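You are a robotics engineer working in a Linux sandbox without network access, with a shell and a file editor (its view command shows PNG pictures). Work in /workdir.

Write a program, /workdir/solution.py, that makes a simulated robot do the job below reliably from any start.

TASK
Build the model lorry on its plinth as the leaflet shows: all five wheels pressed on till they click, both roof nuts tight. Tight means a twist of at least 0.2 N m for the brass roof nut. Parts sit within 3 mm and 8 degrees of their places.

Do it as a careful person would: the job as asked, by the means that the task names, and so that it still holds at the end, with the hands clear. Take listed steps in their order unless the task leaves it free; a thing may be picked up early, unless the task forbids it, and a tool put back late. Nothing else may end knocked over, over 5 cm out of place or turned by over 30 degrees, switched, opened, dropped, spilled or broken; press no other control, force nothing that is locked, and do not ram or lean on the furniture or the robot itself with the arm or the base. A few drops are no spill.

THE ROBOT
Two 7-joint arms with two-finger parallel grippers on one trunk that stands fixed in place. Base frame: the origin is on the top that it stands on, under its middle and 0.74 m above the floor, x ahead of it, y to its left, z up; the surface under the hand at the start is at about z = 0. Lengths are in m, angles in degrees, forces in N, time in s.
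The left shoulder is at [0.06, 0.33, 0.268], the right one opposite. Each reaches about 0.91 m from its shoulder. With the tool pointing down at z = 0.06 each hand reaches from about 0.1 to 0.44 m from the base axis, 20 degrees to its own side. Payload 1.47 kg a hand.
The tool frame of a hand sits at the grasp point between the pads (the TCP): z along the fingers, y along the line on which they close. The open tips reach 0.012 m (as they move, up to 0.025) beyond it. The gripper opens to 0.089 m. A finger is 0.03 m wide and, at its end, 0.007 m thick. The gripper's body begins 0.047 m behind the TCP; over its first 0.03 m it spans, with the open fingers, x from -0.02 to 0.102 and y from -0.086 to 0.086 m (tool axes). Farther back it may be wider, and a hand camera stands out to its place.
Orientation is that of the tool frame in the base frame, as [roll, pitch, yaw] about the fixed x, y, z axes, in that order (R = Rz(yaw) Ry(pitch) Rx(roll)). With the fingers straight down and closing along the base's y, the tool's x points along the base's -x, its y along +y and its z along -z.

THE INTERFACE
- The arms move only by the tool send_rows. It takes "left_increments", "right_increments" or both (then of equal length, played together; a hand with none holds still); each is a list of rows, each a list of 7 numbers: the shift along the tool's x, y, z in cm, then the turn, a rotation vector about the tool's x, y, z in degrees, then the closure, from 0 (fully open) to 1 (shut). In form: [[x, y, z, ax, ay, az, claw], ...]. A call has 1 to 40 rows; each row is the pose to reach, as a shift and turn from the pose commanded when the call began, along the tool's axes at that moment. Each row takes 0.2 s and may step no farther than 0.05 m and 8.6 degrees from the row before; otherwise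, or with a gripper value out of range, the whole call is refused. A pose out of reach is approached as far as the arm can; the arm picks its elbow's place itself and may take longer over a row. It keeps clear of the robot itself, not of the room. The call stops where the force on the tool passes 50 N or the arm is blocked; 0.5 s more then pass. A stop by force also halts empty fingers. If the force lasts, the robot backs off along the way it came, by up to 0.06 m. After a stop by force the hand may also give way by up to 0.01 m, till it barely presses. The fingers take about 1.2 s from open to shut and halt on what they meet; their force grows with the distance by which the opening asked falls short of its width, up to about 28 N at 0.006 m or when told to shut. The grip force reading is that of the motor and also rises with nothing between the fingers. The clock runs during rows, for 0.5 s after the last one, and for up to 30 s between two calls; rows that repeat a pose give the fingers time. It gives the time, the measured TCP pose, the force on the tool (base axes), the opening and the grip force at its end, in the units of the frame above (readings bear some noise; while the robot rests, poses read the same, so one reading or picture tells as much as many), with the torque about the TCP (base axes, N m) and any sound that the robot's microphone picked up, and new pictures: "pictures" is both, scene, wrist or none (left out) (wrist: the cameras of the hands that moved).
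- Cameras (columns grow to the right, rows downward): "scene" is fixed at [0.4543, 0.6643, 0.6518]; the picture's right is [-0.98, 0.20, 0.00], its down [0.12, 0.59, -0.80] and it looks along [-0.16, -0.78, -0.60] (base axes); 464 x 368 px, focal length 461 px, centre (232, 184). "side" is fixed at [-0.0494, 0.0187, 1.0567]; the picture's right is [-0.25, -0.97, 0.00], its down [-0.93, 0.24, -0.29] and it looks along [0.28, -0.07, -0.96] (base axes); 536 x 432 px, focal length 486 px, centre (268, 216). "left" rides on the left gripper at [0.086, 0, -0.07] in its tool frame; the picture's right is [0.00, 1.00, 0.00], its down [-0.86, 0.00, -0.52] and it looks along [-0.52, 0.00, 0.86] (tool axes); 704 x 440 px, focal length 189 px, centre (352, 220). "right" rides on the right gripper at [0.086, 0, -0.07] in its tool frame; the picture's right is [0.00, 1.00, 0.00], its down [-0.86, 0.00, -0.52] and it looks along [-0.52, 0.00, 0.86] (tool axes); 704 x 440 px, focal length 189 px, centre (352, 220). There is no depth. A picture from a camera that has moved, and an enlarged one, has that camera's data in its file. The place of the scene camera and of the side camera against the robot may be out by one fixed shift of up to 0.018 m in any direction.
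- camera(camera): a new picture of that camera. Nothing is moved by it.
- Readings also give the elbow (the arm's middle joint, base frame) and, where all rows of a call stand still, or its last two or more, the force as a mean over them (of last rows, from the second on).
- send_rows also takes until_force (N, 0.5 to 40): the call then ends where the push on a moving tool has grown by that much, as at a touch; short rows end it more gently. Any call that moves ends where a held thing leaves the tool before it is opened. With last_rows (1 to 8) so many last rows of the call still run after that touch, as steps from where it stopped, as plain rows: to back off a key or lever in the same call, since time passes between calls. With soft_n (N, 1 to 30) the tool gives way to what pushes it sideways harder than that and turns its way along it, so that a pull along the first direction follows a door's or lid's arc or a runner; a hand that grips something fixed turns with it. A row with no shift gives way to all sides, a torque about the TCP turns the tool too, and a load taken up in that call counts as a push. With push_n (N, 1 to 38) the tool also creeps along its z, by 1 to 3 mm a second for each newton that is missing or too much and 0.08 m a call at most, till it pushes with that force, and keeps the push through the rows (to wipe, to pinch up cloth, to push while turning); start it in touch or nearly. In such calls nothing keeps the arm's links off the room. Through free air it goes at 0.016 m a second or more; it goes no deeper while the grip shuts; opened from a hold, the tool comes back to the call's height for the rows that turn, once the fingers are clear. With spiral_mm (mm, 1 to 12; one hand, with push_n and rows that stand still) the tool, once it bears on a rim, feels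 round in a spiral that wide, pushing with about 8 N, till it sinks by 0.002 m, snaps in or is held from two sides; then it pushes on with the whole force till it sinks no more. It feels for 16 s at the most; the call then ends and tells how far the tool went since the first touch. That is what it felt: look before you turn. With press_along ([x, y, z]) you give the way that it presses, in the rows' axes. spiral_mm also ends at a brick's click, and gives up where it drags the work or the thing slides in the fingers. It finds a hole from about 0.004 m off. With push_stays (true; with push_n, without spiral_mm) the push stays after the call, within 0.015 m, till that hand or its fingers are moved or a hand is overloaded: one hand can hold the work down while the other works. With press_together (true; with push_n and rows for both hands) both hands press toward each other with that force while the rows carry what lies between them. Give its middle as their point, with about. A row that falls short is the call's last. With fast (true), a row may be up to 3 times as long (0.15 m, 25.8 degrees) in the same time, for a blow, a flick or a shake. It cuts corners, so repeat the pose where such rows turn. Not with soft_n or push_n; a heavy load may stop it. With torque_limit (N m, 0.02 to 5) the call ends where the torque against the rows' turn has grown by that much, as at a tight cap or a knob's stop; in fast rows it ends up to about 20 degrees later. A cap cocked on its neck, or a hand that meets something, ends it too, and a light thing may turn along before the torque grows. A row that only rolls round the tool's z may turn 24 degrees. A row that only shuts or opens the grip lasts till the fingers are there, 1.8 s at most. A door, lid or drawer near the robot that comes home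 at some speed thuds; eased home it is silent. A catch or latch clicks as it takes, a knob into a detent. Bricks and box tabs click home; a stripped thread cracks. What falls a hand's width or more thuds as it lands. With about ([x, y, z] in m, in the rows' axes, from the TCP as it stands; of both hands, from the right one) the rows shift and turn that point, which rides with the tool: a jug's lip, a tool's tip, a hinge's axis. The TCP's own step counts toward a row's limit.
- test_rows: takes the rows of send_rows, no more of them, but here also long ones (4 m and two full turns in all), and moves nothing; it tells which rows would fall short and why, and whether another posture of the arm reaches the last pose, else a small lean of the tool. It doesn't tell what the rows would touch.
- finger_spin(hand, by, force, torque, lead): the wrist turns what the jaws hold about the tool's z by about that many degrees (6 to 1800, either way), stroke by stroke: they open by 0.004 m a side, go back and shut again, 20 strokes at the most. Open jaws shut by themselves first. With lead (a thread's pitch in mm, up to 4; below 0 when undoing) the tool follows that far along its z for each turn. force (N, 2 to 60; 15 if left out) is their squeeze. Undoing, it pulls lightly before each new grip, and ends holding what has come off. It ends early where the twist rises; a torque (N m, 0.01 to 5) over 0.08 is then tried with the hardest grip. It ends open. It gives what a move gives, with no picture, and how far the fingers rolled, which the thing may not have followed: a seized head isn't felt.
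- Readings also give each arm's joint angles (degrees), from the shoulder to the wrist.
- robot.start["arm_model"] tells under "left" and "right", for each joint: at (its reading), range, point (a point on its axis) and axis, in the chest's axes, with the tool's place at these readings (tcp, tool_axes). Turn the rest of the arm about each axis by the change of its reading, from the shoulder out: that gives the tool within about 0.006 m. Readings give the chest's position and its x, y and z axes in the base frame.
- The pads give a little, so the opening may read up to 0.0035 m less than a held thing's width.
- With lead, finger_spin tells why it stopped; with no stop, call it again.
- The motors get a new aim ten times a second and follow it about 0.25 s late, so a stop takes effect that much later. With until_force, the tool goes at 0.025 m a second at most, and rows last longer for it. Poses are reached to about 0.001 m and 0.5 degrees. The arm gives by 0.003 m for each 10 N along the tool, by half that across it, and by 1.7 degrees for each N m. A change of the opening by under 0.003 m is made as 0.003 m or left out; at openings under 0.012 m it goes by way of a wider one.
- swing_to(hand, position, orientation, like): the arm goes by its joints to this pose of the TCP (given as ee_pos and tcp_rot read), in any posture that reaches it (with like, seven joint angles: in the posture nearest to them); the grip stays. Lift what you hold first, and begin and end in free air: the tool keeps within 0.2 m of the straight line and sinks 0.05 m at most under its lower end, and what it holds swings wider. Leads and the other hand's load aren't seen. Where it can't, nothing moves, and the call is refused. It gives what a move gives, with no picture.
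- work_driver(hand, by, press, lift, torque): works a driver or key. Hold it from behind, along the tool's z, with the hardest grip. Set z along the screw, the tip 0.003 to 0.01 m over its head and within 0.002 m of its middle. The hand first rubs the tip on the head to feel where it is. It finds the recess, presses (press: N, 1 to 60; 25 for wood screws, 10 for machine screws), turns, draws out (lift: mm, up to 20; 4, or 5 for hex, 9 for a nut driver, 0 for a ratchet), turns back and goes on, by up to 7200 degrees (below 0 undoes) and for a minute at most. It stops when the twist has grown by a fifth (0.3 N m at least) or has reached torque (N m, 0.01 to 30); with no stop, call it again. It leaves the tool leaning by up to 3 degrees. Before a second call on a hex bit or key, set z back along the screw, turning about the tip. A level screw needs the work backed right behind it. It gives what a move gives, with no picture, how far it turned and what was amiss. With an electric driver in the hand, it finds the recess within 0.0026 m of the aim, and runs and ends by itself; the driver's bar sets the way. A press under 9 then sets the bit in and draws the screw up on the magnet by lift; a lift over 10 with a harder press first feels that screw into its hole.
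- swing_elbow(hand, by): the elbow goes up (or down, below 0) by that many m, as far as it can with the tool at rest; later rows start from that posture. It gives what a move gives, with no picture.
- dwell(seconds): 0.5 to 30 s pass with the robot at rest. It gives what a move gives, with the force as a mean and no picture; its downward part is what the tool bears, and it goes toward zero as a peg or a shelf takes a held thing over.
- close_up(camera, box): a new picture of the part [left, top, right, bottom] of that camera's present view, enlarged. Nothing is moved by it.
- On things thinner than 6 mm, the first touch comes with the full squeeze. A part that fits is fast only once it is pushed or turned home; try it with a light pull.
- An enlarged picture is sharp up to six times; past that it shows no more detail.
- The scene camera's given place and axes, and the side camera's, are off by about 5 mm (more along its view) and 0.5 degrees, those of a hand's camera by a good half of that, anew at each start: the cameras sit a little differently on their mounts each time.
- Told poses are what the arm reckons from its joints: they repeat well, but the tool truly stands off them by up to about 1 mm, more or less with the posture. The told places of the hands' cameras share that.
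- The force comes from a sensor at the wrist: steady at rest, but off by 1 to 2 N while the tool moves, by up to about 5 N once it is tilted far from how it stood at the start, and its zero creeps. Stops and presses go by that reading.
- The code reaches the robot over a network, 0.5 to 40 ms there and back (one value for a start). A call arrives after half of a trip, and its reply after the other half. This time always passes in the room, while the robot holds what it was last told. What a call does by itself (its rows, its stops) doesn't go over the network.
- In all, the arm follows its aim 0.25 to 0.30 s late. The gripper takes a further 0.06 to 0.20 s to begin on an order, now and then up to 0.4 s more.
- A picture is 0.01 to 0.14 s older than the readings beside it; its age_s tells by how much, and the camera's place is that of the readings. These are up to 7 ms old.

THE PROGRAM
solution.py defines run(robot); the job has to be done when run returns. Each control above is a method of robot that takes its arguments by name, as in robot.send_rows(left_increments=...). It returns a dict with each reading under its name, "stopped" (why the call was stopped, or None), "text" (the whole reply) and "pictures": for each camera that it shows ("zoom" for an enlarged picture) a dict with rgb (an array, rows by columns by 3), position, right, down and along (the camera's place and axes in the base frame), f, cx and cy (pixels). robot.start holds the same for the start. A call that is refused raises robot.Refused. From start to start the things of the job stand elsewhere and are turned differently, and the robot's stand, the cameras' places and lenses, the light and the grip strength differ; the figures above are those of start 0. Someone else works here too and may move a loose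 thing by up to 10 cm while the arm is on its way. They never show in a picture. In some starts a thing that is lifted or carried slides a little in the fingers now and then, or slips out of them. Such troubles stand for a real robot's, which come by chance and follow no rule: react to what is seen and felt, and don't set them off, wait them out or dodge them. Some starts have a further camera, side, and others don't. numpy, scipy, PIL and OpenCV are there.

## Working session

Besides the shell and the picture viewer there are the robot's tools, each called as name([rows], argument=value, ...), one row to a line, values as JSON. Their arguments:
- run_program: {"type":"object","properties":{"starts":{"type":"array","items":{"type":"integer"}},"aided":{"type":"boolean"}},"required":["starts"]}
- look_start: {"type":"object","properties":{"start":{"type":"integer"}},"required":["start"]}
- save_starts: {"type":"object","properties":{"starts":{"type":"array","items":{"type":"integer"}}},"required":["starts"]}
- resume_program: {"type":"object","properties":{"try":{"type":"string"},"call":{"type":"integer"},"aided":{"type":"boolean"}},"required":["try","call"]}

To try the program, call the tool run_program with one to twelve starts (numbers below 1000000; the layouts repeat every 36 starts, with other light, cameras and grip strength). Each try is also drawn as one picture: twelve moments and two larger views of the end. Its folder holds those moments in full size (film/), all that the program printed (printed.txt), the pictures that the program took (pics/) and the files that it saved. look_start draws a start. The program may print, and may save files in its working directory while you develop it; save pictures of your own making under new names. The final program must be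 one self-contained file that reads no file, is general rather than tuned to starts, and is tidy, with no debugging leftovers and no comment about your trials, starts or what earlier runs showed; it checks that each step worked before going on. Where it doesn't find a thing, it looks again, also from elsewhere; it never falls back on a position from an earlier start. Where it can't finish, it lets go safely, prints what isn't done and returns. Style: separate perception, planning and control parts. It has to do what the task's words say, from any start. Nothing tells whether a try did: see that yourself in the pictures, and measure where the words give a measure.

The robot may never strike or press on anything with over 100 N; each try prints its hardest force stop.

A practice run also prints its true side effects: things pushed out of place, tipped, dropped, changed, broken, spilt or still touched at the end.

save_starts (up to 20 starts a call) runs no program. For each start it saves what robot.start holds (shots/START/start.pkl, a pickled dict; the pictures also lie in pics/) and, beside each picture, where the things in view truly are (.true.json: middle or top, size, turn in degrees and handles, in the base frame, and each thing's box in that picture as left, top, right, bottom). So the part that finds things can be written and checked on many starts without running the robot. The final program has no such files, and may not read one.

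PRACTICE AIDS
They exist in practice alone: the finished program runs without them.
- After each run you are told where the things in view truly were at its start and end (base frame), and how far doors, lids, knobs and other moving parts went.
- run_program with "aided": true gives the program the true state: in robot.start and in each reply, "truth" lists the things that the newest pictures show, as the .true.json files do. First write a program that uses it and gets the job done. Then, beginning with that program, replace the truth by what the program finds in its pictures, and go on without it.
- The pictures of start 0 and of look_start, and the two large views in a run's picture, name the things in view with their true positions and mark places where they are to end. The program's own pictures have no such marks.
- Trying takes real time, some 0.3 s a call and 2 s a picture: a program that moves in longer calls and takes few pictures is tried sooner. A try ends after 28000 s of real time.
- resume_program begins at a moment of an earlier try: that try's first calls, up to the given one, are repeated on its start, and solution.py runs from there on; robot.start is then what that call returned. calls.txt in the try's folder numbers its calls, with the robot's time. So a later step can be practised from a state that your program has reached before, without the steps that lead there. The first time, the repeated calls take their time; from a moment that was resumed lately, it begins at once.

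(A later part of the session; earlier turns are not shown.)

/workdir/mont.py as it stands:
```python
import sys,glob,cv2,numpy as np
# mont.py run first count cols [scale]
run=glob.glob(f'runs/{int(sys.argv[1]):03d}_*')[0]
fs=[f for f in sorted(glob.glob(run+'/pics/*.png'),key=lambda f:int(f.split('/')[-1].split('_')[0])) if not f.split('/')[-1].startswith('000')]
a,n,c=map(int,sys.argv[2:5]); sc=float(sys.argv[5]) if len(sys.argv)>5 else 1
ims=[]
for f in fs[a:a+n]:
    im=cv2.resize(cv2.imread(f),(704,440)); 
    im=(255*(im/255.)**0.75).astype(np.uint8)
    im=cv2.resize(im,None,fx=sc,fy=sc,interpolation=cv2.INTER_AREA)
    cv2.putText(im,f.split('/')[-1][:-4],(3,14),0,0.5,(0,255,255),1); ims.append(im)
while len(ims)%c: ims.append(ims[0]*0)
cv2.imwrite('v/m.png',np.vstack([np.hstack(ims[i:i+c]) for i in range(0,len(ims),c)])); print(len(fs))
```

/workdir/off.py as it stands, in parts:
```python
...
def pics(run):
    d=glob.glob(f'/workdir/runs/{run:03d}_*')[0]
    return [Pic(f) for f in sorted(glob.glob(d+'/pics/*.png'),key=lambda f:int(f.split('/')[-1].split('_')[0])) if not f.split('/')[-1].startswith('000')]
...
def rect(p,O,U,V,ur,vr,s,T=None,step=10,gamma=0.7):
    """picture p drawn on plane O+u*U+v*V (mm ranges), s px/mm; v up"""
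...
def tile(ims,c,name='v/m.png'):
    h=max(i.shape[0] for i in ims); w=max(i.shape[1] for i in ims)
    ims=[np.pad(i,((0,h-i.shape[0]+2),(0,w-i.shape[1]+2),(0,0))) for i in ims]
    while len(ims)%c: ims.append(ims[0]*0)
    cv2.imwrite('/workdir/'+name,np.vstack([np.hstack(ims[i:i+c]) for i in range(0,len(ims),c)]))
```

View /workdir/v/m.png

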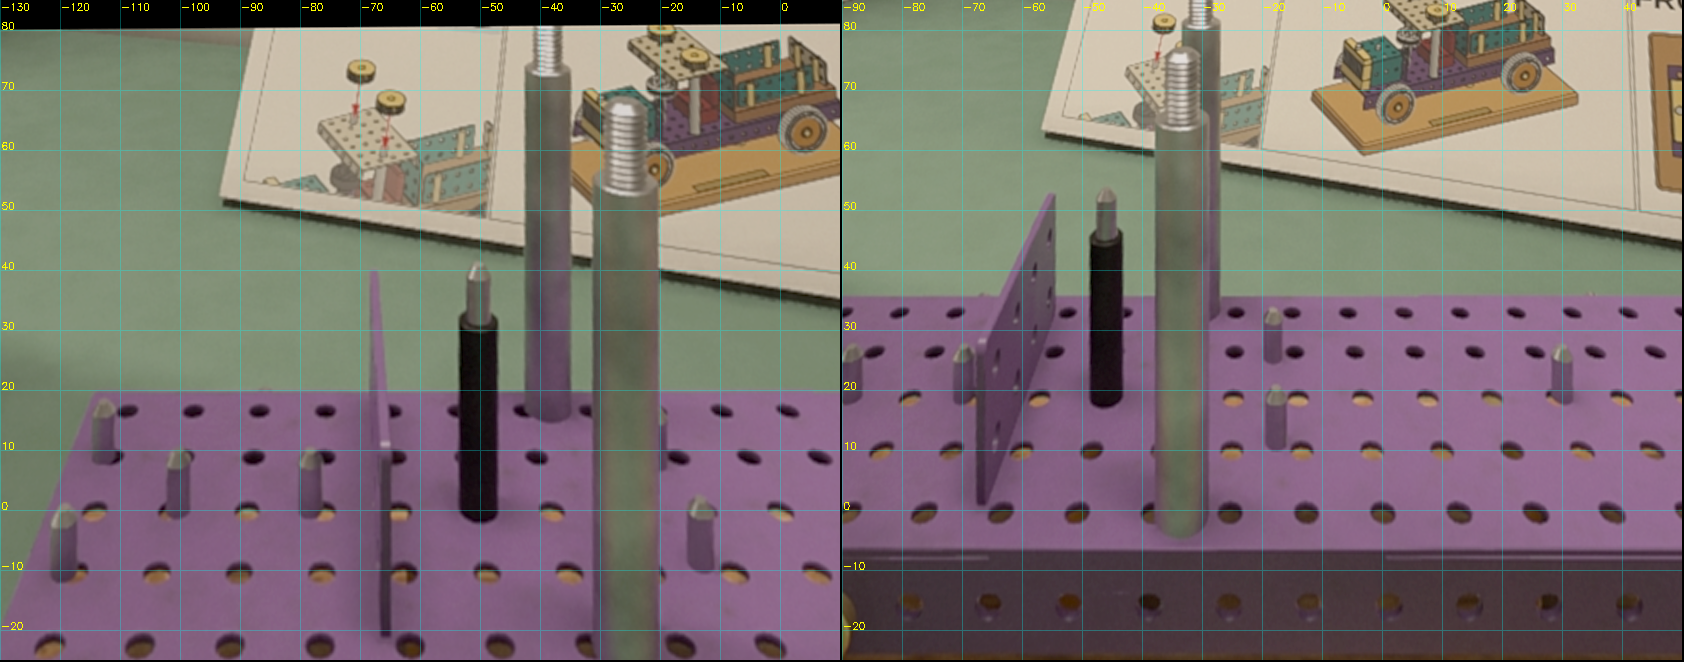

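```bash
cd /workdir; mkdir -p src
cat > src/a_geometry.py <<'EOF'
"""Builds the model lorry shown on the leaflet with a two-armed robot.

The file is laid out as: geometry, the kit, perception, planning, control and the job itself.
Lengths are in metres and angles in radians, except in the kit's drawings, which are in millimetres.
"""
import itertools
from dataclasses import dataclass, field

import cv2
import numpy as np
from scipy import ndimage
from scipy.optimize import least_squares
from scipy.spatial.transform import Rotation

# ======================================================================================
# Geometry
# ======================================================================================

MM = 1e-3
DEG = np.pi / 180
X, Y, Z = np.eye(3)


def pose(position=(0, 0, 0), rotation=np.eye(3)):
    matrix = np.eye(4)
    matrix[:3, :3] = rotation
    matrix[:3, 3] = position
    return matrix


def turn(axis, angle):
    return Rotation.from_rotvec(np.multiply(axis, angle)).as_matrix()


def from_twist(twist):
    """The pose for a shift and a rotation vector."""
    return pose(twist[:3], Rotation.from_rotvec(twist[3:]).as_matrix())


def to_twist(matrix):
    return np.r_[matrix[:3, 3], Rotation.from_matrix(matrix[:3, :3]).as_rotvec()]


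def inverse(matrix):
    return pose(-matrix[:3, :3].T @ matrix[:3, 3], matrix[:3, :3].T)


def carry(matrix, points):
    """Points of a frame, told in the frame in which that one has the given pose."""
    return np.asarray(points, float) @ matrix[:3, :3].T + matrix[:3, 3]


def shifted(matrix, offset):
    return pose(matrix[:3, 3] + offset, matrix[:3, :3])


def unit(vectors):
    return vectors / np.maximum(np.linalg.norm(vectors, axis=-1, keepdims=True), 1e-12)


def gap(first, second):
    """Distance and angle between two poses."""
    twist = to_twist(inverse(first) @ second)
    return np.linalg.norm(twist[:3]), np.linalg.norm(twist[3:])


def heading(matrix):
    return np.arctan2(matrix[1, 0], matrix[0, 0])


def wrap(angle):
    return (angle + np.pi) % (2 * np.pi) - np.pi


def hand_down(yaw, lean=0.0):
    """Tool axes with the fingers down and the camera toward yaw; lean swings the fingers away from it."""
    return turn(Z, yaw) @ np.diag([1.0, -1.0, -1.0]) @ turn(Y, -lean)


class Shape:
    """A rigid thing as the edges that a camera sees on it and the solids that hide them.

    It is drawn in millimetres from boxes and rods along the axes of its own frame.
    """

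    def __init__(self, spacing=1.5):
        self.spacing = spacing * MM
        self.points = np.zeros((0, 3))
        self.tangents = np.zeros((0, 3))
        self.boxes = []
        self.rods = []

    def _edge(self, points, tangents):
        self.points = np.vstack([self.points, points])
        self.tangents = np.vstack([self.tangents, np.broadcast_to(tangents, points.shape)])

    def _fractions(self, length):
        count = max(2, int(length / self.spacing))
        return (np.arange(count)[:, None] + 0.5) / count

    def line(self, start, end, trim=0.0):
        start, end = np.multiply(start, MM), np.multiply(end, MM)
        along = unit(end - start)
        start, end = start + trim * MM * along, end - trim * MM * along
        self._edge(start + self._fractions(np.linalg.norm(end - start)) * (end - start), along)

    def ring(self, centre, radius, axis=2):
        count = max(10, int(2 * np.pi * radius * MM / self.spacing))
        angle = (np.arange(count)[:, None] + 0.5) * 2 * np.pi / count
        u, v = np.eye(3)[(axis + 1) % 3], np.eye(3)[(axis + 2) % 3]
        self._edge((centre + radius * (np.cos(angle) * u + np.sin(angle) * v)) * MM,
                   np.cos(angle) * v - np.sin(angle) * u)

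    def solid(self, xs, ys, zs):
        self.boxes.append(np.sort([xs, ys, zs]).T * MM)

    def box(self, xs, ys, zs, bevel=0.0, trim=1.0):
        self.solid(xs, ys, zs)
        spans = np.sort([xs, ys, zs]).astype(float)
        for axis, i, j in itertools.product(range(3), (0, 1), (0, 1)):
            u, v = (axis + 1) % 3, (axis + 2) % 3
            if np.ptp(spans[axis]) < 2 * trim + 1:
                continue
            for cut_u, cut_v in {(bevel, 0.0), (0.0, bevel)}:
                ends = np.zeros((2, 3))
                ends[:, axis] = spans[axis]
                ends[:, u] = spans[u, i] + cut_u * (1 - 2 * i)
                ends[:, v] = spans[v, j] + cut_v * (1 - 2 * j)
                self.line(*ends, trim)

    def rod(self, centre, radius, span, axis=2, rims=(True, True)):
        """A cylinder about the line through centre along an axis, between two coordinates on it."""
        self.rods.append((np.multiply(centre, MM), radius * MM, np.sort(span) * MM, axis))
        for level, drawn in zip(span, rims):
            if drawn:
                self.ring(np.where(np.arange(3) == axis, level, centre), radius, axis)

    def bounds(self):
        """The solids as boxes: an array of low and high corners."""
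        boxes = list(self.boxes)
        for centre, radius, span, axis in self.rods:
            box = np.array([centre - radius, centre + radius])
            box[:, axis] = span
            boxes.append(box)
        return np.array(boxes)

    def outline(self, eye):
        """All edge points and their tangents for an eye, the rods' flanks included."""
        points, tangents = [self.points], [self.tangents]
        for centre, radius, span, axis in self.rods:
            along = np.eye(3)[axis]
            toward = (eye - centre) * (1 - along)
            distance = np.linalg.norm(toward)
            if distance < 1.5 * radius:
                continue
            toward, cos = toward / distance, radius / distance
            spine = centre * (1 - along) + (span[0] + self._fractions(np.ptp(span)) * np.ptp(span)) * along
            for side in (-1, 1):
                points.append(spine + radius * (cos * toward + side * np.sqrt(1 - cos**2) * np.cross(along, toward)))
                tangents.append(np.broadcast_to(along, spine.shape))
        return np.vstack(points), np.vstack(tangents)

    def hides(self, points, eye, skin=0.15 * MM):
        """Which points the solids, pared by a skin, hide from the eye."""
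        rays = eye - points
        rays = np.where(np.abs(rays) < 1e-9, 1e-9, rays)
        hidden = np.zeros(len(points), bool)
        for low, high in self.boxes:
            a, b = (low + skin - points) / rays, (high - skin - points) / rays
            enter, leave = np.minimum(a, b).max(1), np.maximum(a, b).min(1)
            hidden |= (leave > np.maximum(enter, 0)) & (enter < 1)
        for centre, radius, span, axis in self.rods:
            across = [(axis + 1) % 3, (axis + 2) % 3]
            start, ray = (points - centre)[:, across], rays[:, across]
            square = (ray**2).sum(1)
            middle = -(start * ray).sum(1) / square
            spread = middle**2 - ((start**2).sum(1) - (radius - skin) ** 2) / square
            half = np.sqrt(np.maximum(spread, 0))
            a = (span[0] + skin - points[:, axis]) / rays[:, axis]
            b = (span[1] - skin - points[:, axis]) / rays[:, axis]
            enter = np.maximum(middle - half, np.minimum(a, b))
            leave = np.minimum(middle + half, np.maximum(a, b))
            hidden |= (leave > np.maximum(enter, 0)) & (enter < 1)
        return hidden
EOF
cat > src/c1_edges.py <<'EOF'


# ======================================================================================
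# Perception
# ======================================================================================

class View:
    """A picture with the pose of its camera (x right, y down, z along) and the things that block it."""

    def __init__(self, rgb, camera, focal, centre, blockers=()):
        self.rgb = rgb
        self.camera = camera
        self.focal = focal
        self.centre = np.asarray(centre, float)
        self.blockers = list(blockers)
        self.size = np.array(rgb.shape[1::-1])
        self.tone = np.log(rgb.astype(np.float32) + 25)

    def project(self, points):
        local = carry(inverse(self.camera), points)
        depth = np.maximum(local[..., 2:], 1e-3)
        return self.centre + self.focal * local[..., :2] / depth

    def inside(self, pixels, border=0):
        return ((pixels >= border) & (pixels <= self.size - 1 - border)).all(-1)

    def rays(self, pixels):
        flat = (np.asarray(pixels, float) - self.centre) / self.focal
        return np.concatenate([flat, np.ones(flat.shape[:-1] + (1,))], -1) @ self.camera[:3, :3].T

    def on_level(self, pixels, height):
        rays = self.rays(pixels)
        return self.camera[:3, 3] + rays * (height - self.camera[2, 3]) / np.minimum(rays[..., 2:], -1e-6)

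    def pixel_size(self, point):
        return carry(inverse(self.camera), point)[2] / self.focal

    def blocked(self, points):
        hidden = np.zeros(len(points), bool)
        for shape, where, skin in self.blockers:
            back = inverse(where)
            hidden |= shape.hides(carry(back, points), carry(back, self.camera[:3, 3]), skin)
        return hidden

    def edges(self, shape, where):
        """The visible edge points of a shape (own frame), their pixels and their normals in the picture."""
        eye = carry(inverse(where), self.camera[:3, 3])
        points, tangents = shape.outline(eye)
        steep = np.abs((unit(eye - points) * tangents).sum(1)) > 0.97
        keep = self.inside(self.project(carry(where, points)), 3) & ~steep
        points, tangents = points[keep], tangents[keep]
        keep = ~shape.hides(points, eye) & ~self.blocked(carry(where, points))
        points, tangents = points[keep], tangents[keep]
        pixels = self.project(carry(where, points))
        along = unit(self.project(carry(where, points + 0.1 * MM * tangents)) - pixels)
        return points, pixels, along[:, ::-1] * [1, -1]

    def contrast(self, pixels, normals, reach):
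        """The steps in colour met along each normal within reach pixels: offsets and strengths (0 to 1)."""
        offsets = np.arange(-reach - 4, reach + 5)
        along = normals[:, ::-1] * [-1, 1]
        profile = 0
        for slide in (-1.5, 0, 1.5):
            spots = (pixels + slide * along)[:, None] + offsets[:, None] * normals[:, None]
            profile = profile + cv2.remap(self.tone, spots.astype(np.float32), None, cv2.INTER_LINEAR,
                                          borderMode=cv2.BORDER_REPLICATE) / 3
        slope = np.linalg.norm(ndimage.gaussian_filter1d(profile, 0.9, axis=1, order=1), axis=2)[:, 3:-3]
        before, middle, after = slope[:, :-2], slope[:, 1:-1], slope[:, 2:]
        peak = (middle >= before) & (middle > after)
        nudge = 0.5 * (before - after) / np.minimum(before - 2 * middle + after, -1e-9)
        return offsets[4:-4] + np.where(peak, nudge, 0), np.where(peak, middle**2 / (middle**2 + 0.04**2), 0)


@dataclass
class Fit:
    """A fitted pose, the share of the shape's edges that the pictures bear out, and their number."""
    pose: np.ndarray
    support: float
    count: int


def fit_edges(shape, guess, views, spread, reach):
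    """Fit a shape's pose to the edges in some views.

    spread tells how far the pose may be off the guess, as a twist in the shape's frame;
    reach is how far from the guess edges are sought.
    """
    spread = np.maximum(spread, 1e-7)
    where, support, count = guess, 0.0, 0
    for narrowing in (1.0, 0.4, 0.0):
        rows = []
        for view in views:
            points, pixels, normals = view.edges(shape, where)
            if len(points):
                width = max(narrowing * reach / view.pixel_size(carry(where, points.mean(0))), 2.5)
                rows.append((view, points, pixels, normals, width))
        if not rows:
            return Fit(guess, 0.0, 0)
        window = int(max(row[-1] for row in rows)) + 1
        offsets, strengths, slopes, widths = [], [], [], []
        for view, points, pixels, normals, width in rows:
            offset, strength = view.contrast(pixels, normals, window)
            moved = [view.project(carry(where @ from_twist(step), points)) for step in 1e-5 * np.eye(6)]
            slopes.append(((np.array(moved) - pixels) * normals).sum(2).T / 1e-5)
            offsets.append(offset)
            strengths.append(strength)
            widths.append(np.full(len(points), width))
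        offsets, strengths, slopes, widths = map(np.concatenate, (offsets, strengths, slopes, widths))
        so_far, step, index = to_twist(inverse(guess) @ where), np.zeros(6), np.arange(len(slopes))
        for shrink in np.geomspace(0.6, 0.25, 8):
            sigma = np.maximum(widths * shrink, 0.8)
            misses = offsets - (slopes @ step)[:, None]
            votes = strengths * np.exp(-0.5 * (misses / sigma[:, None]) ** 2)
            best = votes.argmax(1)
            weights = votes[index, best] / (2 * sigma) ** 2
            normal = (slopes.T * weights) @ slopes + np.diag(spread**-2.0)
            step = np.linalg.solve(normal, (slopes.T * weights) @ offsets[index, best] - so_far / spread**2)
        where = where @ from_twist(step)
        support, count = float(votes.max(1).mean()), len(votes)
    return Fit(where, support, count)
EOF
cat > exp/dims.py <<'EOF'
import sys; sys.path.insert(0,'/workdir')
from off import *
import pickle
exec(open('/workdir/src/a_geometry.py').read()); exec(open('/workdir/src/c1_edges.py').read())
def V(p,T): return View(p.im[...,::-1],T,p.f,p.c)
def fitdims(build,par,views,T0=None,dof=(),reach=(6,4,3,2.5,2.5),free=None):
    names=[k for k in par if free is None or k in free]; x=np.array([par[k] for k in names],float); x0=x.copy()
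    T=np.eye(4) if T0 is None else T0
    mk=lambda x:build(**{**par,**dict(zip(names,x))})
    for w in reach:
        sh=mk(x); shs=[mk(x+1e-4*e) for e in np.eye(len(x))]; O=[];S=[];J=[]
        for v in views:
            eye=carry(inverse(T),v.camera[:3,3]); P,_=sh.outline(eye)
            pts,px,n=v.edges(sh,T)
            if not len(pts): continue
            d={tuple(p):i for i,p in enumerate(P)}; idx=[d[tuple(p)] for p in pts]
            o,s=v.contrast(px,n,int(w)+1); j=[]
            for s2 in shs:
                Q=s2.outline(eye)[0]
                j.append(((v.project(carry(T,Q[idx]))-px)*n).sum(1)/1e-4 if len(Q)==len(P) else np.zeros(len(px)))
            for k in dof: j.append(((v.project(carry(T@from_twist(np.eye(6)[k]*1e-6),pts))-px)*n).sum(1)/1e-3)
            O.append(o);S.append(s);J.append(np.array(j).T)
        O,S,J=map(np.concatenate,(O,S,J)); st=np.zeros(J.shape[1]); ix=np.arange(len(J))
        for sg in np.geomspace(w*.6,max(.8,w*.25),8):
            vo=S*np.exp(-.5*((O-(J@st)[:,None])/sg)**2); b=vo.argmax(1); W=vo[ix,b]
            A=(J.T*W)@J+np.eye(len(st))*0.5; st=np.linalg.solve(A,(J.T*W)@O[ix,b])
        x=x+st[:len(x)]; t=np.zeros(6); t[list(dof)]=st[len(x):]/1000; T=T@from_twist(t)
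    print('  '.join(f'{k}={v:.2f}({s:.2f})' for k,v,s in zip(names,x,np.sqrt(np.diag(np.linalg.inv(A))))),'support',W.mean().round(2),T[:3,3],np.degrees(heading(T)).round(2))
    return mk(x),T
def draw(v,sh,T,s=1.0,crop=True):
    im=(255*(v.rgb[...,::-1]/255.)**.7).astype(np.uint8); _,px,_=v.edges(sh,T)
    im=cv2.resize(im,None,fx=s,fy=s,interpolation=cv2.INTER_CUBIC); px=(px+.5)*s-.5
    for p in px: cv2.circle(im,tuple(np.round(p*16).astype(int)),12,(0,255,0) ,-1,cv2.LINE_AA,4)
    if crop and len(px):
        lo=np.maximum(px.min(0)-20,0).astype(int); hi=(px.max(0)+20).astype(int); im=im[lo[1]:hi[1],lo[0]:hi[0]]
    return im
EOF
cat > exp/d1.py <<'EOF'
exec(open('/workdir/exp/dims.py').read())
Ts,Xl,C=pickle.load(open('exp/cal5.pkl','rb'))
vs=[V(p,T) for p,T in zip(pics(5),Ts)]
def chassis(L,W,hole,pr,ph,pc,pt,rx,ry,u1,u2,sx,sy,b1,b2,cx,cr,ch,ct,px,py,prr,phh,st,bx,bt,bw,bh,a1,a2,az,al,cl,crr,fl,ar,PL,PW,PZ):
    s=Shape(1.0)
    s.box((-L,L),(-W,W),(-fl,0))
    s.box((-PL,PL),(-PW,PW),(-56.4,PZ),trim=4)
    for i in range(-9,10):
        for j in range(-2,3): s.ring((i*12.7,j*12.7,0),hole)
    for x,y in ((rx,ry),(rx,-ry),(u1,0),(u2,0),(sx,sy),(sx,-sy),(b1,0),(b2,0)):
        s.rod((x,y,0),pr,(0,pc)); s.ring((x,y,ph),pt)
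    s.rod((cx,0,0),cr,(0,ch)); s.rod((cx,0,0),pr,(ch,ct-(ph-pc))); s.ring((cx,0,ct),pt)
    for k in (-1,1):
        s.rod((px,k*py,0),prr,(0,phh)); s.rod((px,k*py,0),3,(phh,st-1.5),rims=(0,0)); s.ring((px,k*py,st),2.0)
        for a in (a1,a2):
            s.rod((a,0,az),crr,(k*W,k*cl),axis=1); s.rod((a,0,az),ar,(k*cl,k*(al-2.5)),axis=1); s.ring((a,k*al,az),pt,1)
    s.box((bx-bt,bx+bt),(-bw,bw),(0,bh),trim=2)
    return s
par=dict(L=120.65,W=31.75,hole=2.2,pr=1.9,ph=9.5,pc=7,pt=1,rx=-115.5,ry=14,u1=-100.5,u2=-78.5,sx=-17.5,sy=11,b1=29.5,b2=70,cx=-50.5,cr=3.2,ch=32,ct=40.5,px=-33.5,py=25.4,prr=4.5,phh=64,st=76.5,bx=-66.5,bt=.8,bw=25.4,bh=27,a1=-88.9,a2=76.2,az=-9,al=55,cl=35,crr=5,fl=16,ar=2,PL=128,PW=48,PZ=-42)
sh=chassis(**par); T=np.eye(4)
tile([draw(vs[i],sh,T,1.2,False) for i in (0,2,12,14)],2)
EOF
python3 exp/d1.py
```

```text
(no output)
```

View /workdir/v/m.png

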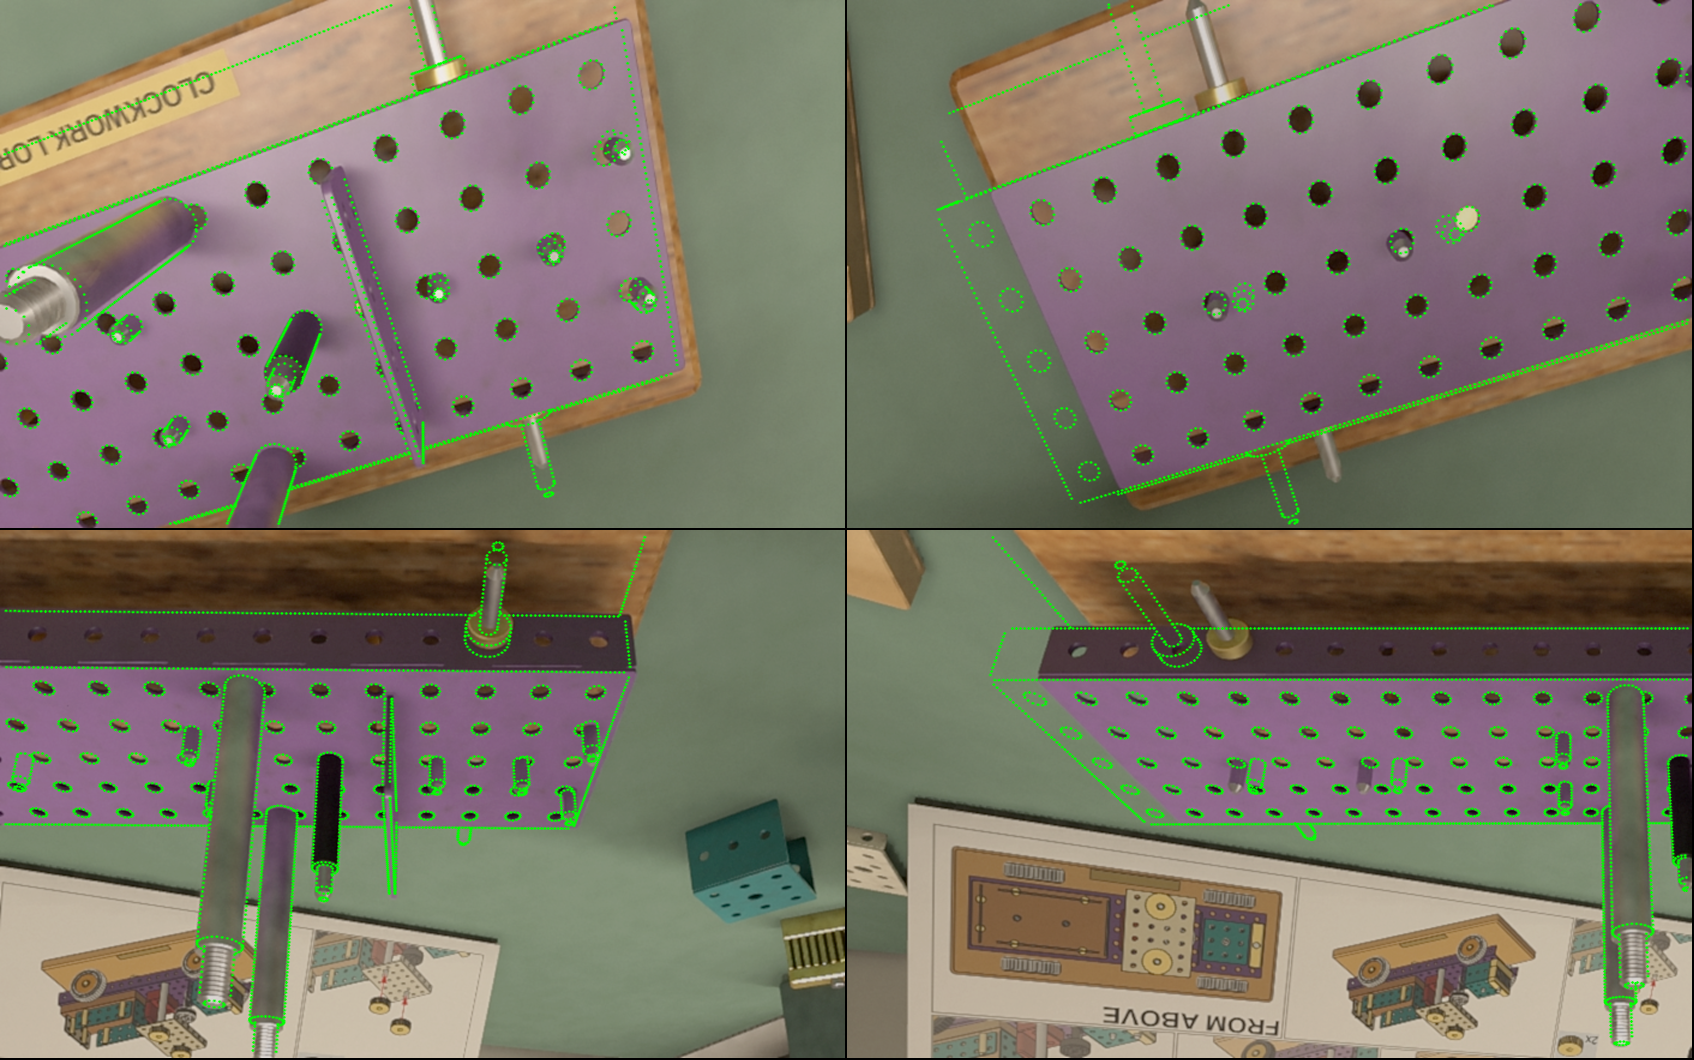

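```bash
cd /workdir; cat > exp/d1.py <<'EOF'
exec(open('/workdir/exp/dims.py').read())
Ts,Xl,C=pickle.load(open('exp/cal5.pkl','rb'))
vs=[V(p,pose([0.00635,0,0],np.eye(3))@T) for p,T in zip(pics(5),Ts)]
def chassis(L,W,hole,pr,ph,pc,pt,rx,ry,u1,u2,sx,sy,b1,b2,cx,cr,ch,ct,px,py,prr,phh,st,sr,bx,bt,bw,bh,a1,a2,az,al,cl,crr,fl,ar,PL,PW,PZ):
    s=Shape(0.77)
    s.box((-L,L),(-W,W),(-fl,0))
    s.box((-PL,PL),(-PW,PW),(-56.4,PZ),trim=4)
    for i in range(-9,9):
        for j in range(-2,3): s.ring((i*12.7+6.35,j*12.7,0),hole)
    for x,y in ((rx,ry),(rx,-ry),(u1,0),(u2,0),(sx,sy),(sx,-sy),(b1,0),(b2,0)):
        s.rod((x,y,0),pr,(0,pc)); s.ring((x,y,ph),pt)
    s.rod((cx,0,0),cr,(0,ch)); s.rod((cx,0,0),pr,(ch,ct-(ph-pc))); s.ring((cx,0,ct),pt)
    for k in (-1,1):
        s.rod((px,k*py,0),prr,(0,phh)); s.rod((px,k*py,0),2.9,(phh,st-1.5),rims=(0,0)); s.ring((px,k*py,st),sr)
        for a in (a1,a2):
            s.rod((a,0,az),crr,(k*W,k*cl),axis=1); s.rod((a,0,az),ar,(k*cl,k*(al-2.5)),axis=1); s.ring((a,k*al,az),pt,1)
    s.box((bx-bt,bx+bt),(-bw,bw),(0,bh),trim=2)
    return s
par=dict(L=115,W=31.75,hole=2.2,pr=1.9,ph=9.5,pc=7,pt=1,rx=-109,ry=14,u1=-94,u2=-72,sx=-11,sy=11,b1=46,b2=81.5,cx=-44,cr=3.2,ch=32,ct=40.5,px=-27,py=25.4,prr=4.5,phh=64,st=76.5,sr=2,bx=-60,bt=.8,bw=25.4,bh=27,a1=-82.55,a2=69.85,az=-9.5,al=50,cl=35.5,crr=4.7,fl=16,ar=2,PL=128,PW=55,PZ=-42)
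sh,T=fitdims(chassis,par,vs,reach=(9,7,5,4,3,2.5,2.5))
tile([draw(vs[i],sh,T,1.2,False) for i in (0,2,12,14)],2)
EOF
time python3 exp/d1.py
```

```text
L=115.92(0.01)  W=31.70(0.00)  hole=1.99(0.00)  pr=2.00(0.01)  ph=10.00(0.03)  pc=8.24(0.03)  pt=0.88(0.01)  rx=-109.47(0.02)  ry=12.70(0.02)  u1=-94.00(0.02)  u2=-71.97(0.02)  sx=-10.99(0.01)  sy=11.01(0.01)  b1=45.49(0.02)  b2=81.51(0.02)  cx=-43.99(0.01)  cr=3.24(0.01)  ch=31.83(0.05)  ct=41.07(0.05)  px=-26.99(0.01)  py=25.99(0.01)  prr=4.43(0.00)  phh=65.58(0.03)  st=77.08(0.04)  sr=1.92(0.01)  bx=-60.61(0.01)  bt=0.73(0.01)  bw=25.31(0.02)  bh=27.66(0.03)  a1=-82.66(0.02)  a2=70.35(0.02)  az=-10.98(0.03)  al=49.70(0.02)  cl=34.67(0.01)  crr=4.78(0.02)  fl=17.02(0.02)  ar=1.68(0.01)  PL=127.98(0.02)  PW=55.07(0.01)  PZ=-42.65(0.04) support 0.77 [0. 0. 0.] 0.0
real	0m26.695s
user	0m27.315s
sys	0m0.401s
```

View /workdir/v/m.png

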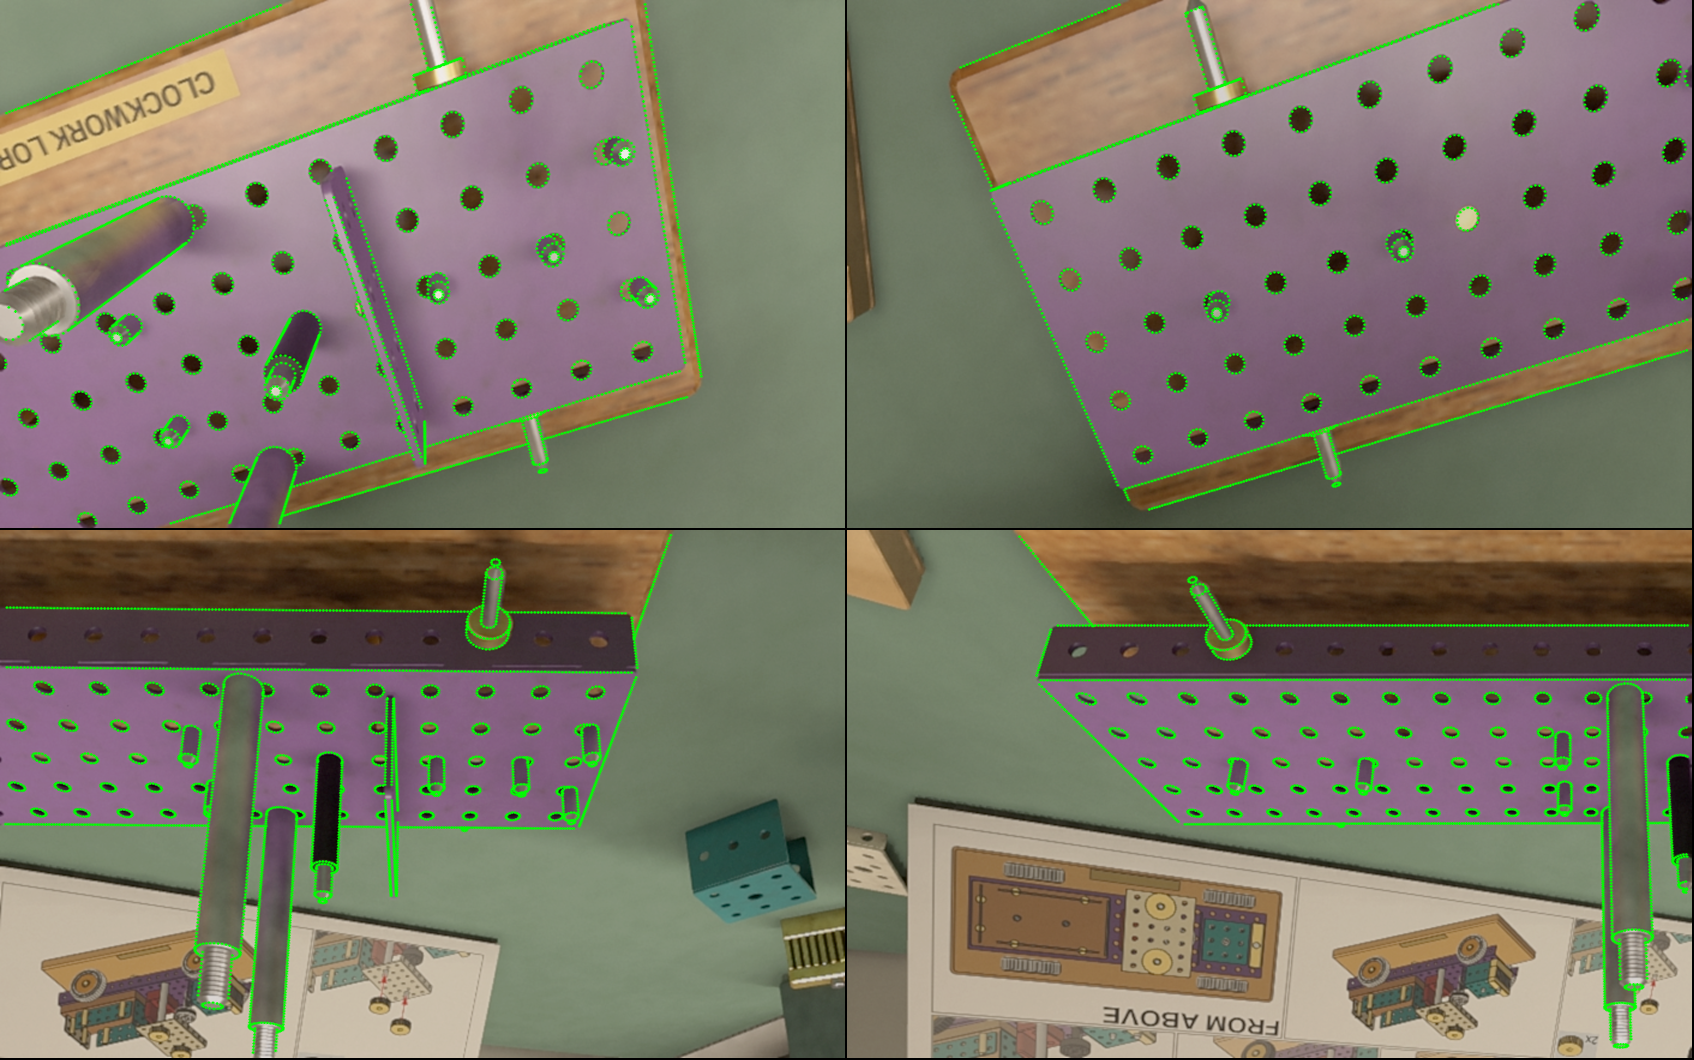

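```bash
cd /workdir
cat > exp/d2.py <<'EOF'
exec(open('/workdir/exp/dims.py').read())
Ts,Xl,C=pickle.load(open('exp/cal5.pkl','rb'))
vs=[V(p,pose([0.00635,0,0],np.eye(3))@T) for p,T in zip(pics(5),Ts)]
def ax(a1,a2,az,al,ac,cl,crr,ar,pt):
    s=Shape(0.37); W=31.75
    s.solid((-116,116),(-W,W),(-17,0))
    for k in (-1,1):
        for a in (a1,a2):
            s.rod((a,0,az),crr,(k*W,k*cl),axis=1); s.rod((a,0,az),ar,(k*cl,k*ac),axis=1,rims=(1,0)); 
            for e in (-1,1): s.line((a+e*ar,k*ac,az),(a+e*pt,k*al,az))
    return s
sh,T=fitdims(ax,dict(a1=-83,a2=71,az=-11,al=50,ac=47.5,cl=34.7,crr=4.8,ar=2,pt=.9),vs,reach=(4,3,2.5,2.5))
ps=pics(5)
ims=[rect(ps[i],[a/1000,0,-0.011],[1,0,0],[0,1,0],(-10,10),(-56,-28),10,vs[i].camera,step=5) for i,a in ((0,-83),(2,70),(9,-83),(11,70),(12,-83),(14,70))]
def fit(build,par,ps,Xc,T,free=None,reach=(7,5,4,3,2.5),tilt=False):
    vs=[V(p,p.T@Xc) for p in ps]; sh=build(**par)
    T=fit_edges(sh,T,vs,np.array([3e-3,3e-3,0,0,0,0.03]),4e-3).pose
    for v in vs:
        for r in (4e-3,1.5e-3):
            f=fit_edges(sh,T,[v],np.array([2e-3,2e-3,1e-4,0,0,0.005]),r); v.camera=T@inverse(f.pose)@v.camera
    sh,T=fitdims(build,par,vs,T,dof=(0,1,5),reach=reach,free=free)
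    return [draw(v,sh,T,1.0) for v in vs]
def unit_(h,top,t,hr,hx,sr,st,sc):
    s=Shape(0.7); s.box((-h,h),(-h,h),(top-t,top),trim=3); s.box((-h,h),(-h,h),(0,t),trim=3); s.rod((0,0,0),13,(t,top-t),rims=(0,0))
    for k in(-1,1): s.ring((k*hx,0,top),hr)
    s.rod((0,0,0),sr,(top,sc)); s.ring((0,0,st),1.2); return s
def bonnet(L,W,H,t,hr,cr,hx,hy):
    s=Shape(0.7); s.box((-L,L),(-W,W),(H-t,H))
    for k in(-1,1): s.box((-L,L),(k*W,k*(W-t)),(0,H))
    for i in(-1,0,1):
        for j in(-1,0,1): s.ring((i*hx,j*hy,H),hr if i or j else cr)
    return s
def rad(t,W,H,b,cr,ch):
    s=Shape(0.7); s.box((-t,t),(-W,W),(0,H),bevel=b,trim=1.5); s.rod((0,0,0),cr,(H,ch)); return s
def seat(x0,x1,W,H,b,xb,HB,hy,hr,hx):
    s=Shape(0.7); s.box((x0,x1),(-W,W),(0,H),bevel=b,trim=2); s.box((xb,x1),(-W,W),(H-2,HB),bevel=b,trim=2)
    for k in(-1,1): s.ring((hx,k*hy,H),hr)
    return s
p6=pics(6); P=lambda x,y,yaw,z=0:pose([x,y,z],turn(Z,yaw*DEG))
ims+=fit(unit_,dict(h=17,top=27,t=1.5,hr=2.4,hx=11,sr=2.5,st=37,sc=35),p6[0:3],Xl,P(.314,.139,-55))
ims+=fit(bonnet,dict(L=19.5,W=20,H=31,t=1.5,hr=2.1,cr=3.1,hx=12.7,hy=12.7),p6[3:6],Xl,P(.391,.124,150))
ims+=fit(rad,dict(t=5.3,W=22,H=38,b=.8,cr=3,ch=42),p6[6:9],Xl,P(.444,.222,47))
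ims+=fit(seat,dict(x0=-12,x1=12,W=19,H=16,b=1.2,xb=5,HB=40,hy=11,hr=2.8,hx=-3.5),p6[9:12],Xl,P(.261,.249,74))
tile(ims,6)
EOF
time python3 exp/d2.py
```

```text
a1=-82.69(0.01)  a2=70.33(0.01)  az=-10.99(0.02)  al=49.39(0.90)  ac=47.86(0.06)  cl=34.66(0.01)  crr=4.81(0.02)  ar=1.69(0.01)  pt=-0.17(1.09) support 0.57 [0. 0. 0.] 0.0
h=16.62(0.01)  top=27.02(0.02)  t=1.80(0.04)  hr=2.42(0.02)  hx=10.82(0.03)  sr=2.40(0.02)  st=38.48(0.11)  sc=34.26(0.08) support 0.44 [ 0.3147  0.1398 -0.    ] -55.57
L=19.46(0.01)  W=19.99(0.01)  H=31.00(0.01)  t=1.51(0.01)  hr=2.11(0.01)  cr=3.20(0.02)  hx=12.75(0.01)  hy=12.75(0.01) support 0.67 [ 0.3917  0.1248 -0.    ] 149.78
t=5.41(0.01)  W=22.02(0.01)  H=38.00(1.41)  b=0.83(0.00)  cr=3.16(0.01)  ch=41.80(0.04) support 0.48 [0.4449 0.2224 0.    ] 47.16
x0=-12.14(0.63)  x1=11.80(0.63)  W=19.03(0.02)  H=15.89(0.04)  b=1.28(0.00)  xb=5.01(0.63)  HB=40.35(0.04)  hy=10.97(0.03)  hr=2.95(0.02)  hx=-3.03(0.63) support 0.48 [ 0.2616  0.2502 -0.    ] 74.17
real	0m11.042s
user	0m6.196s
sys	0m0.463s
```

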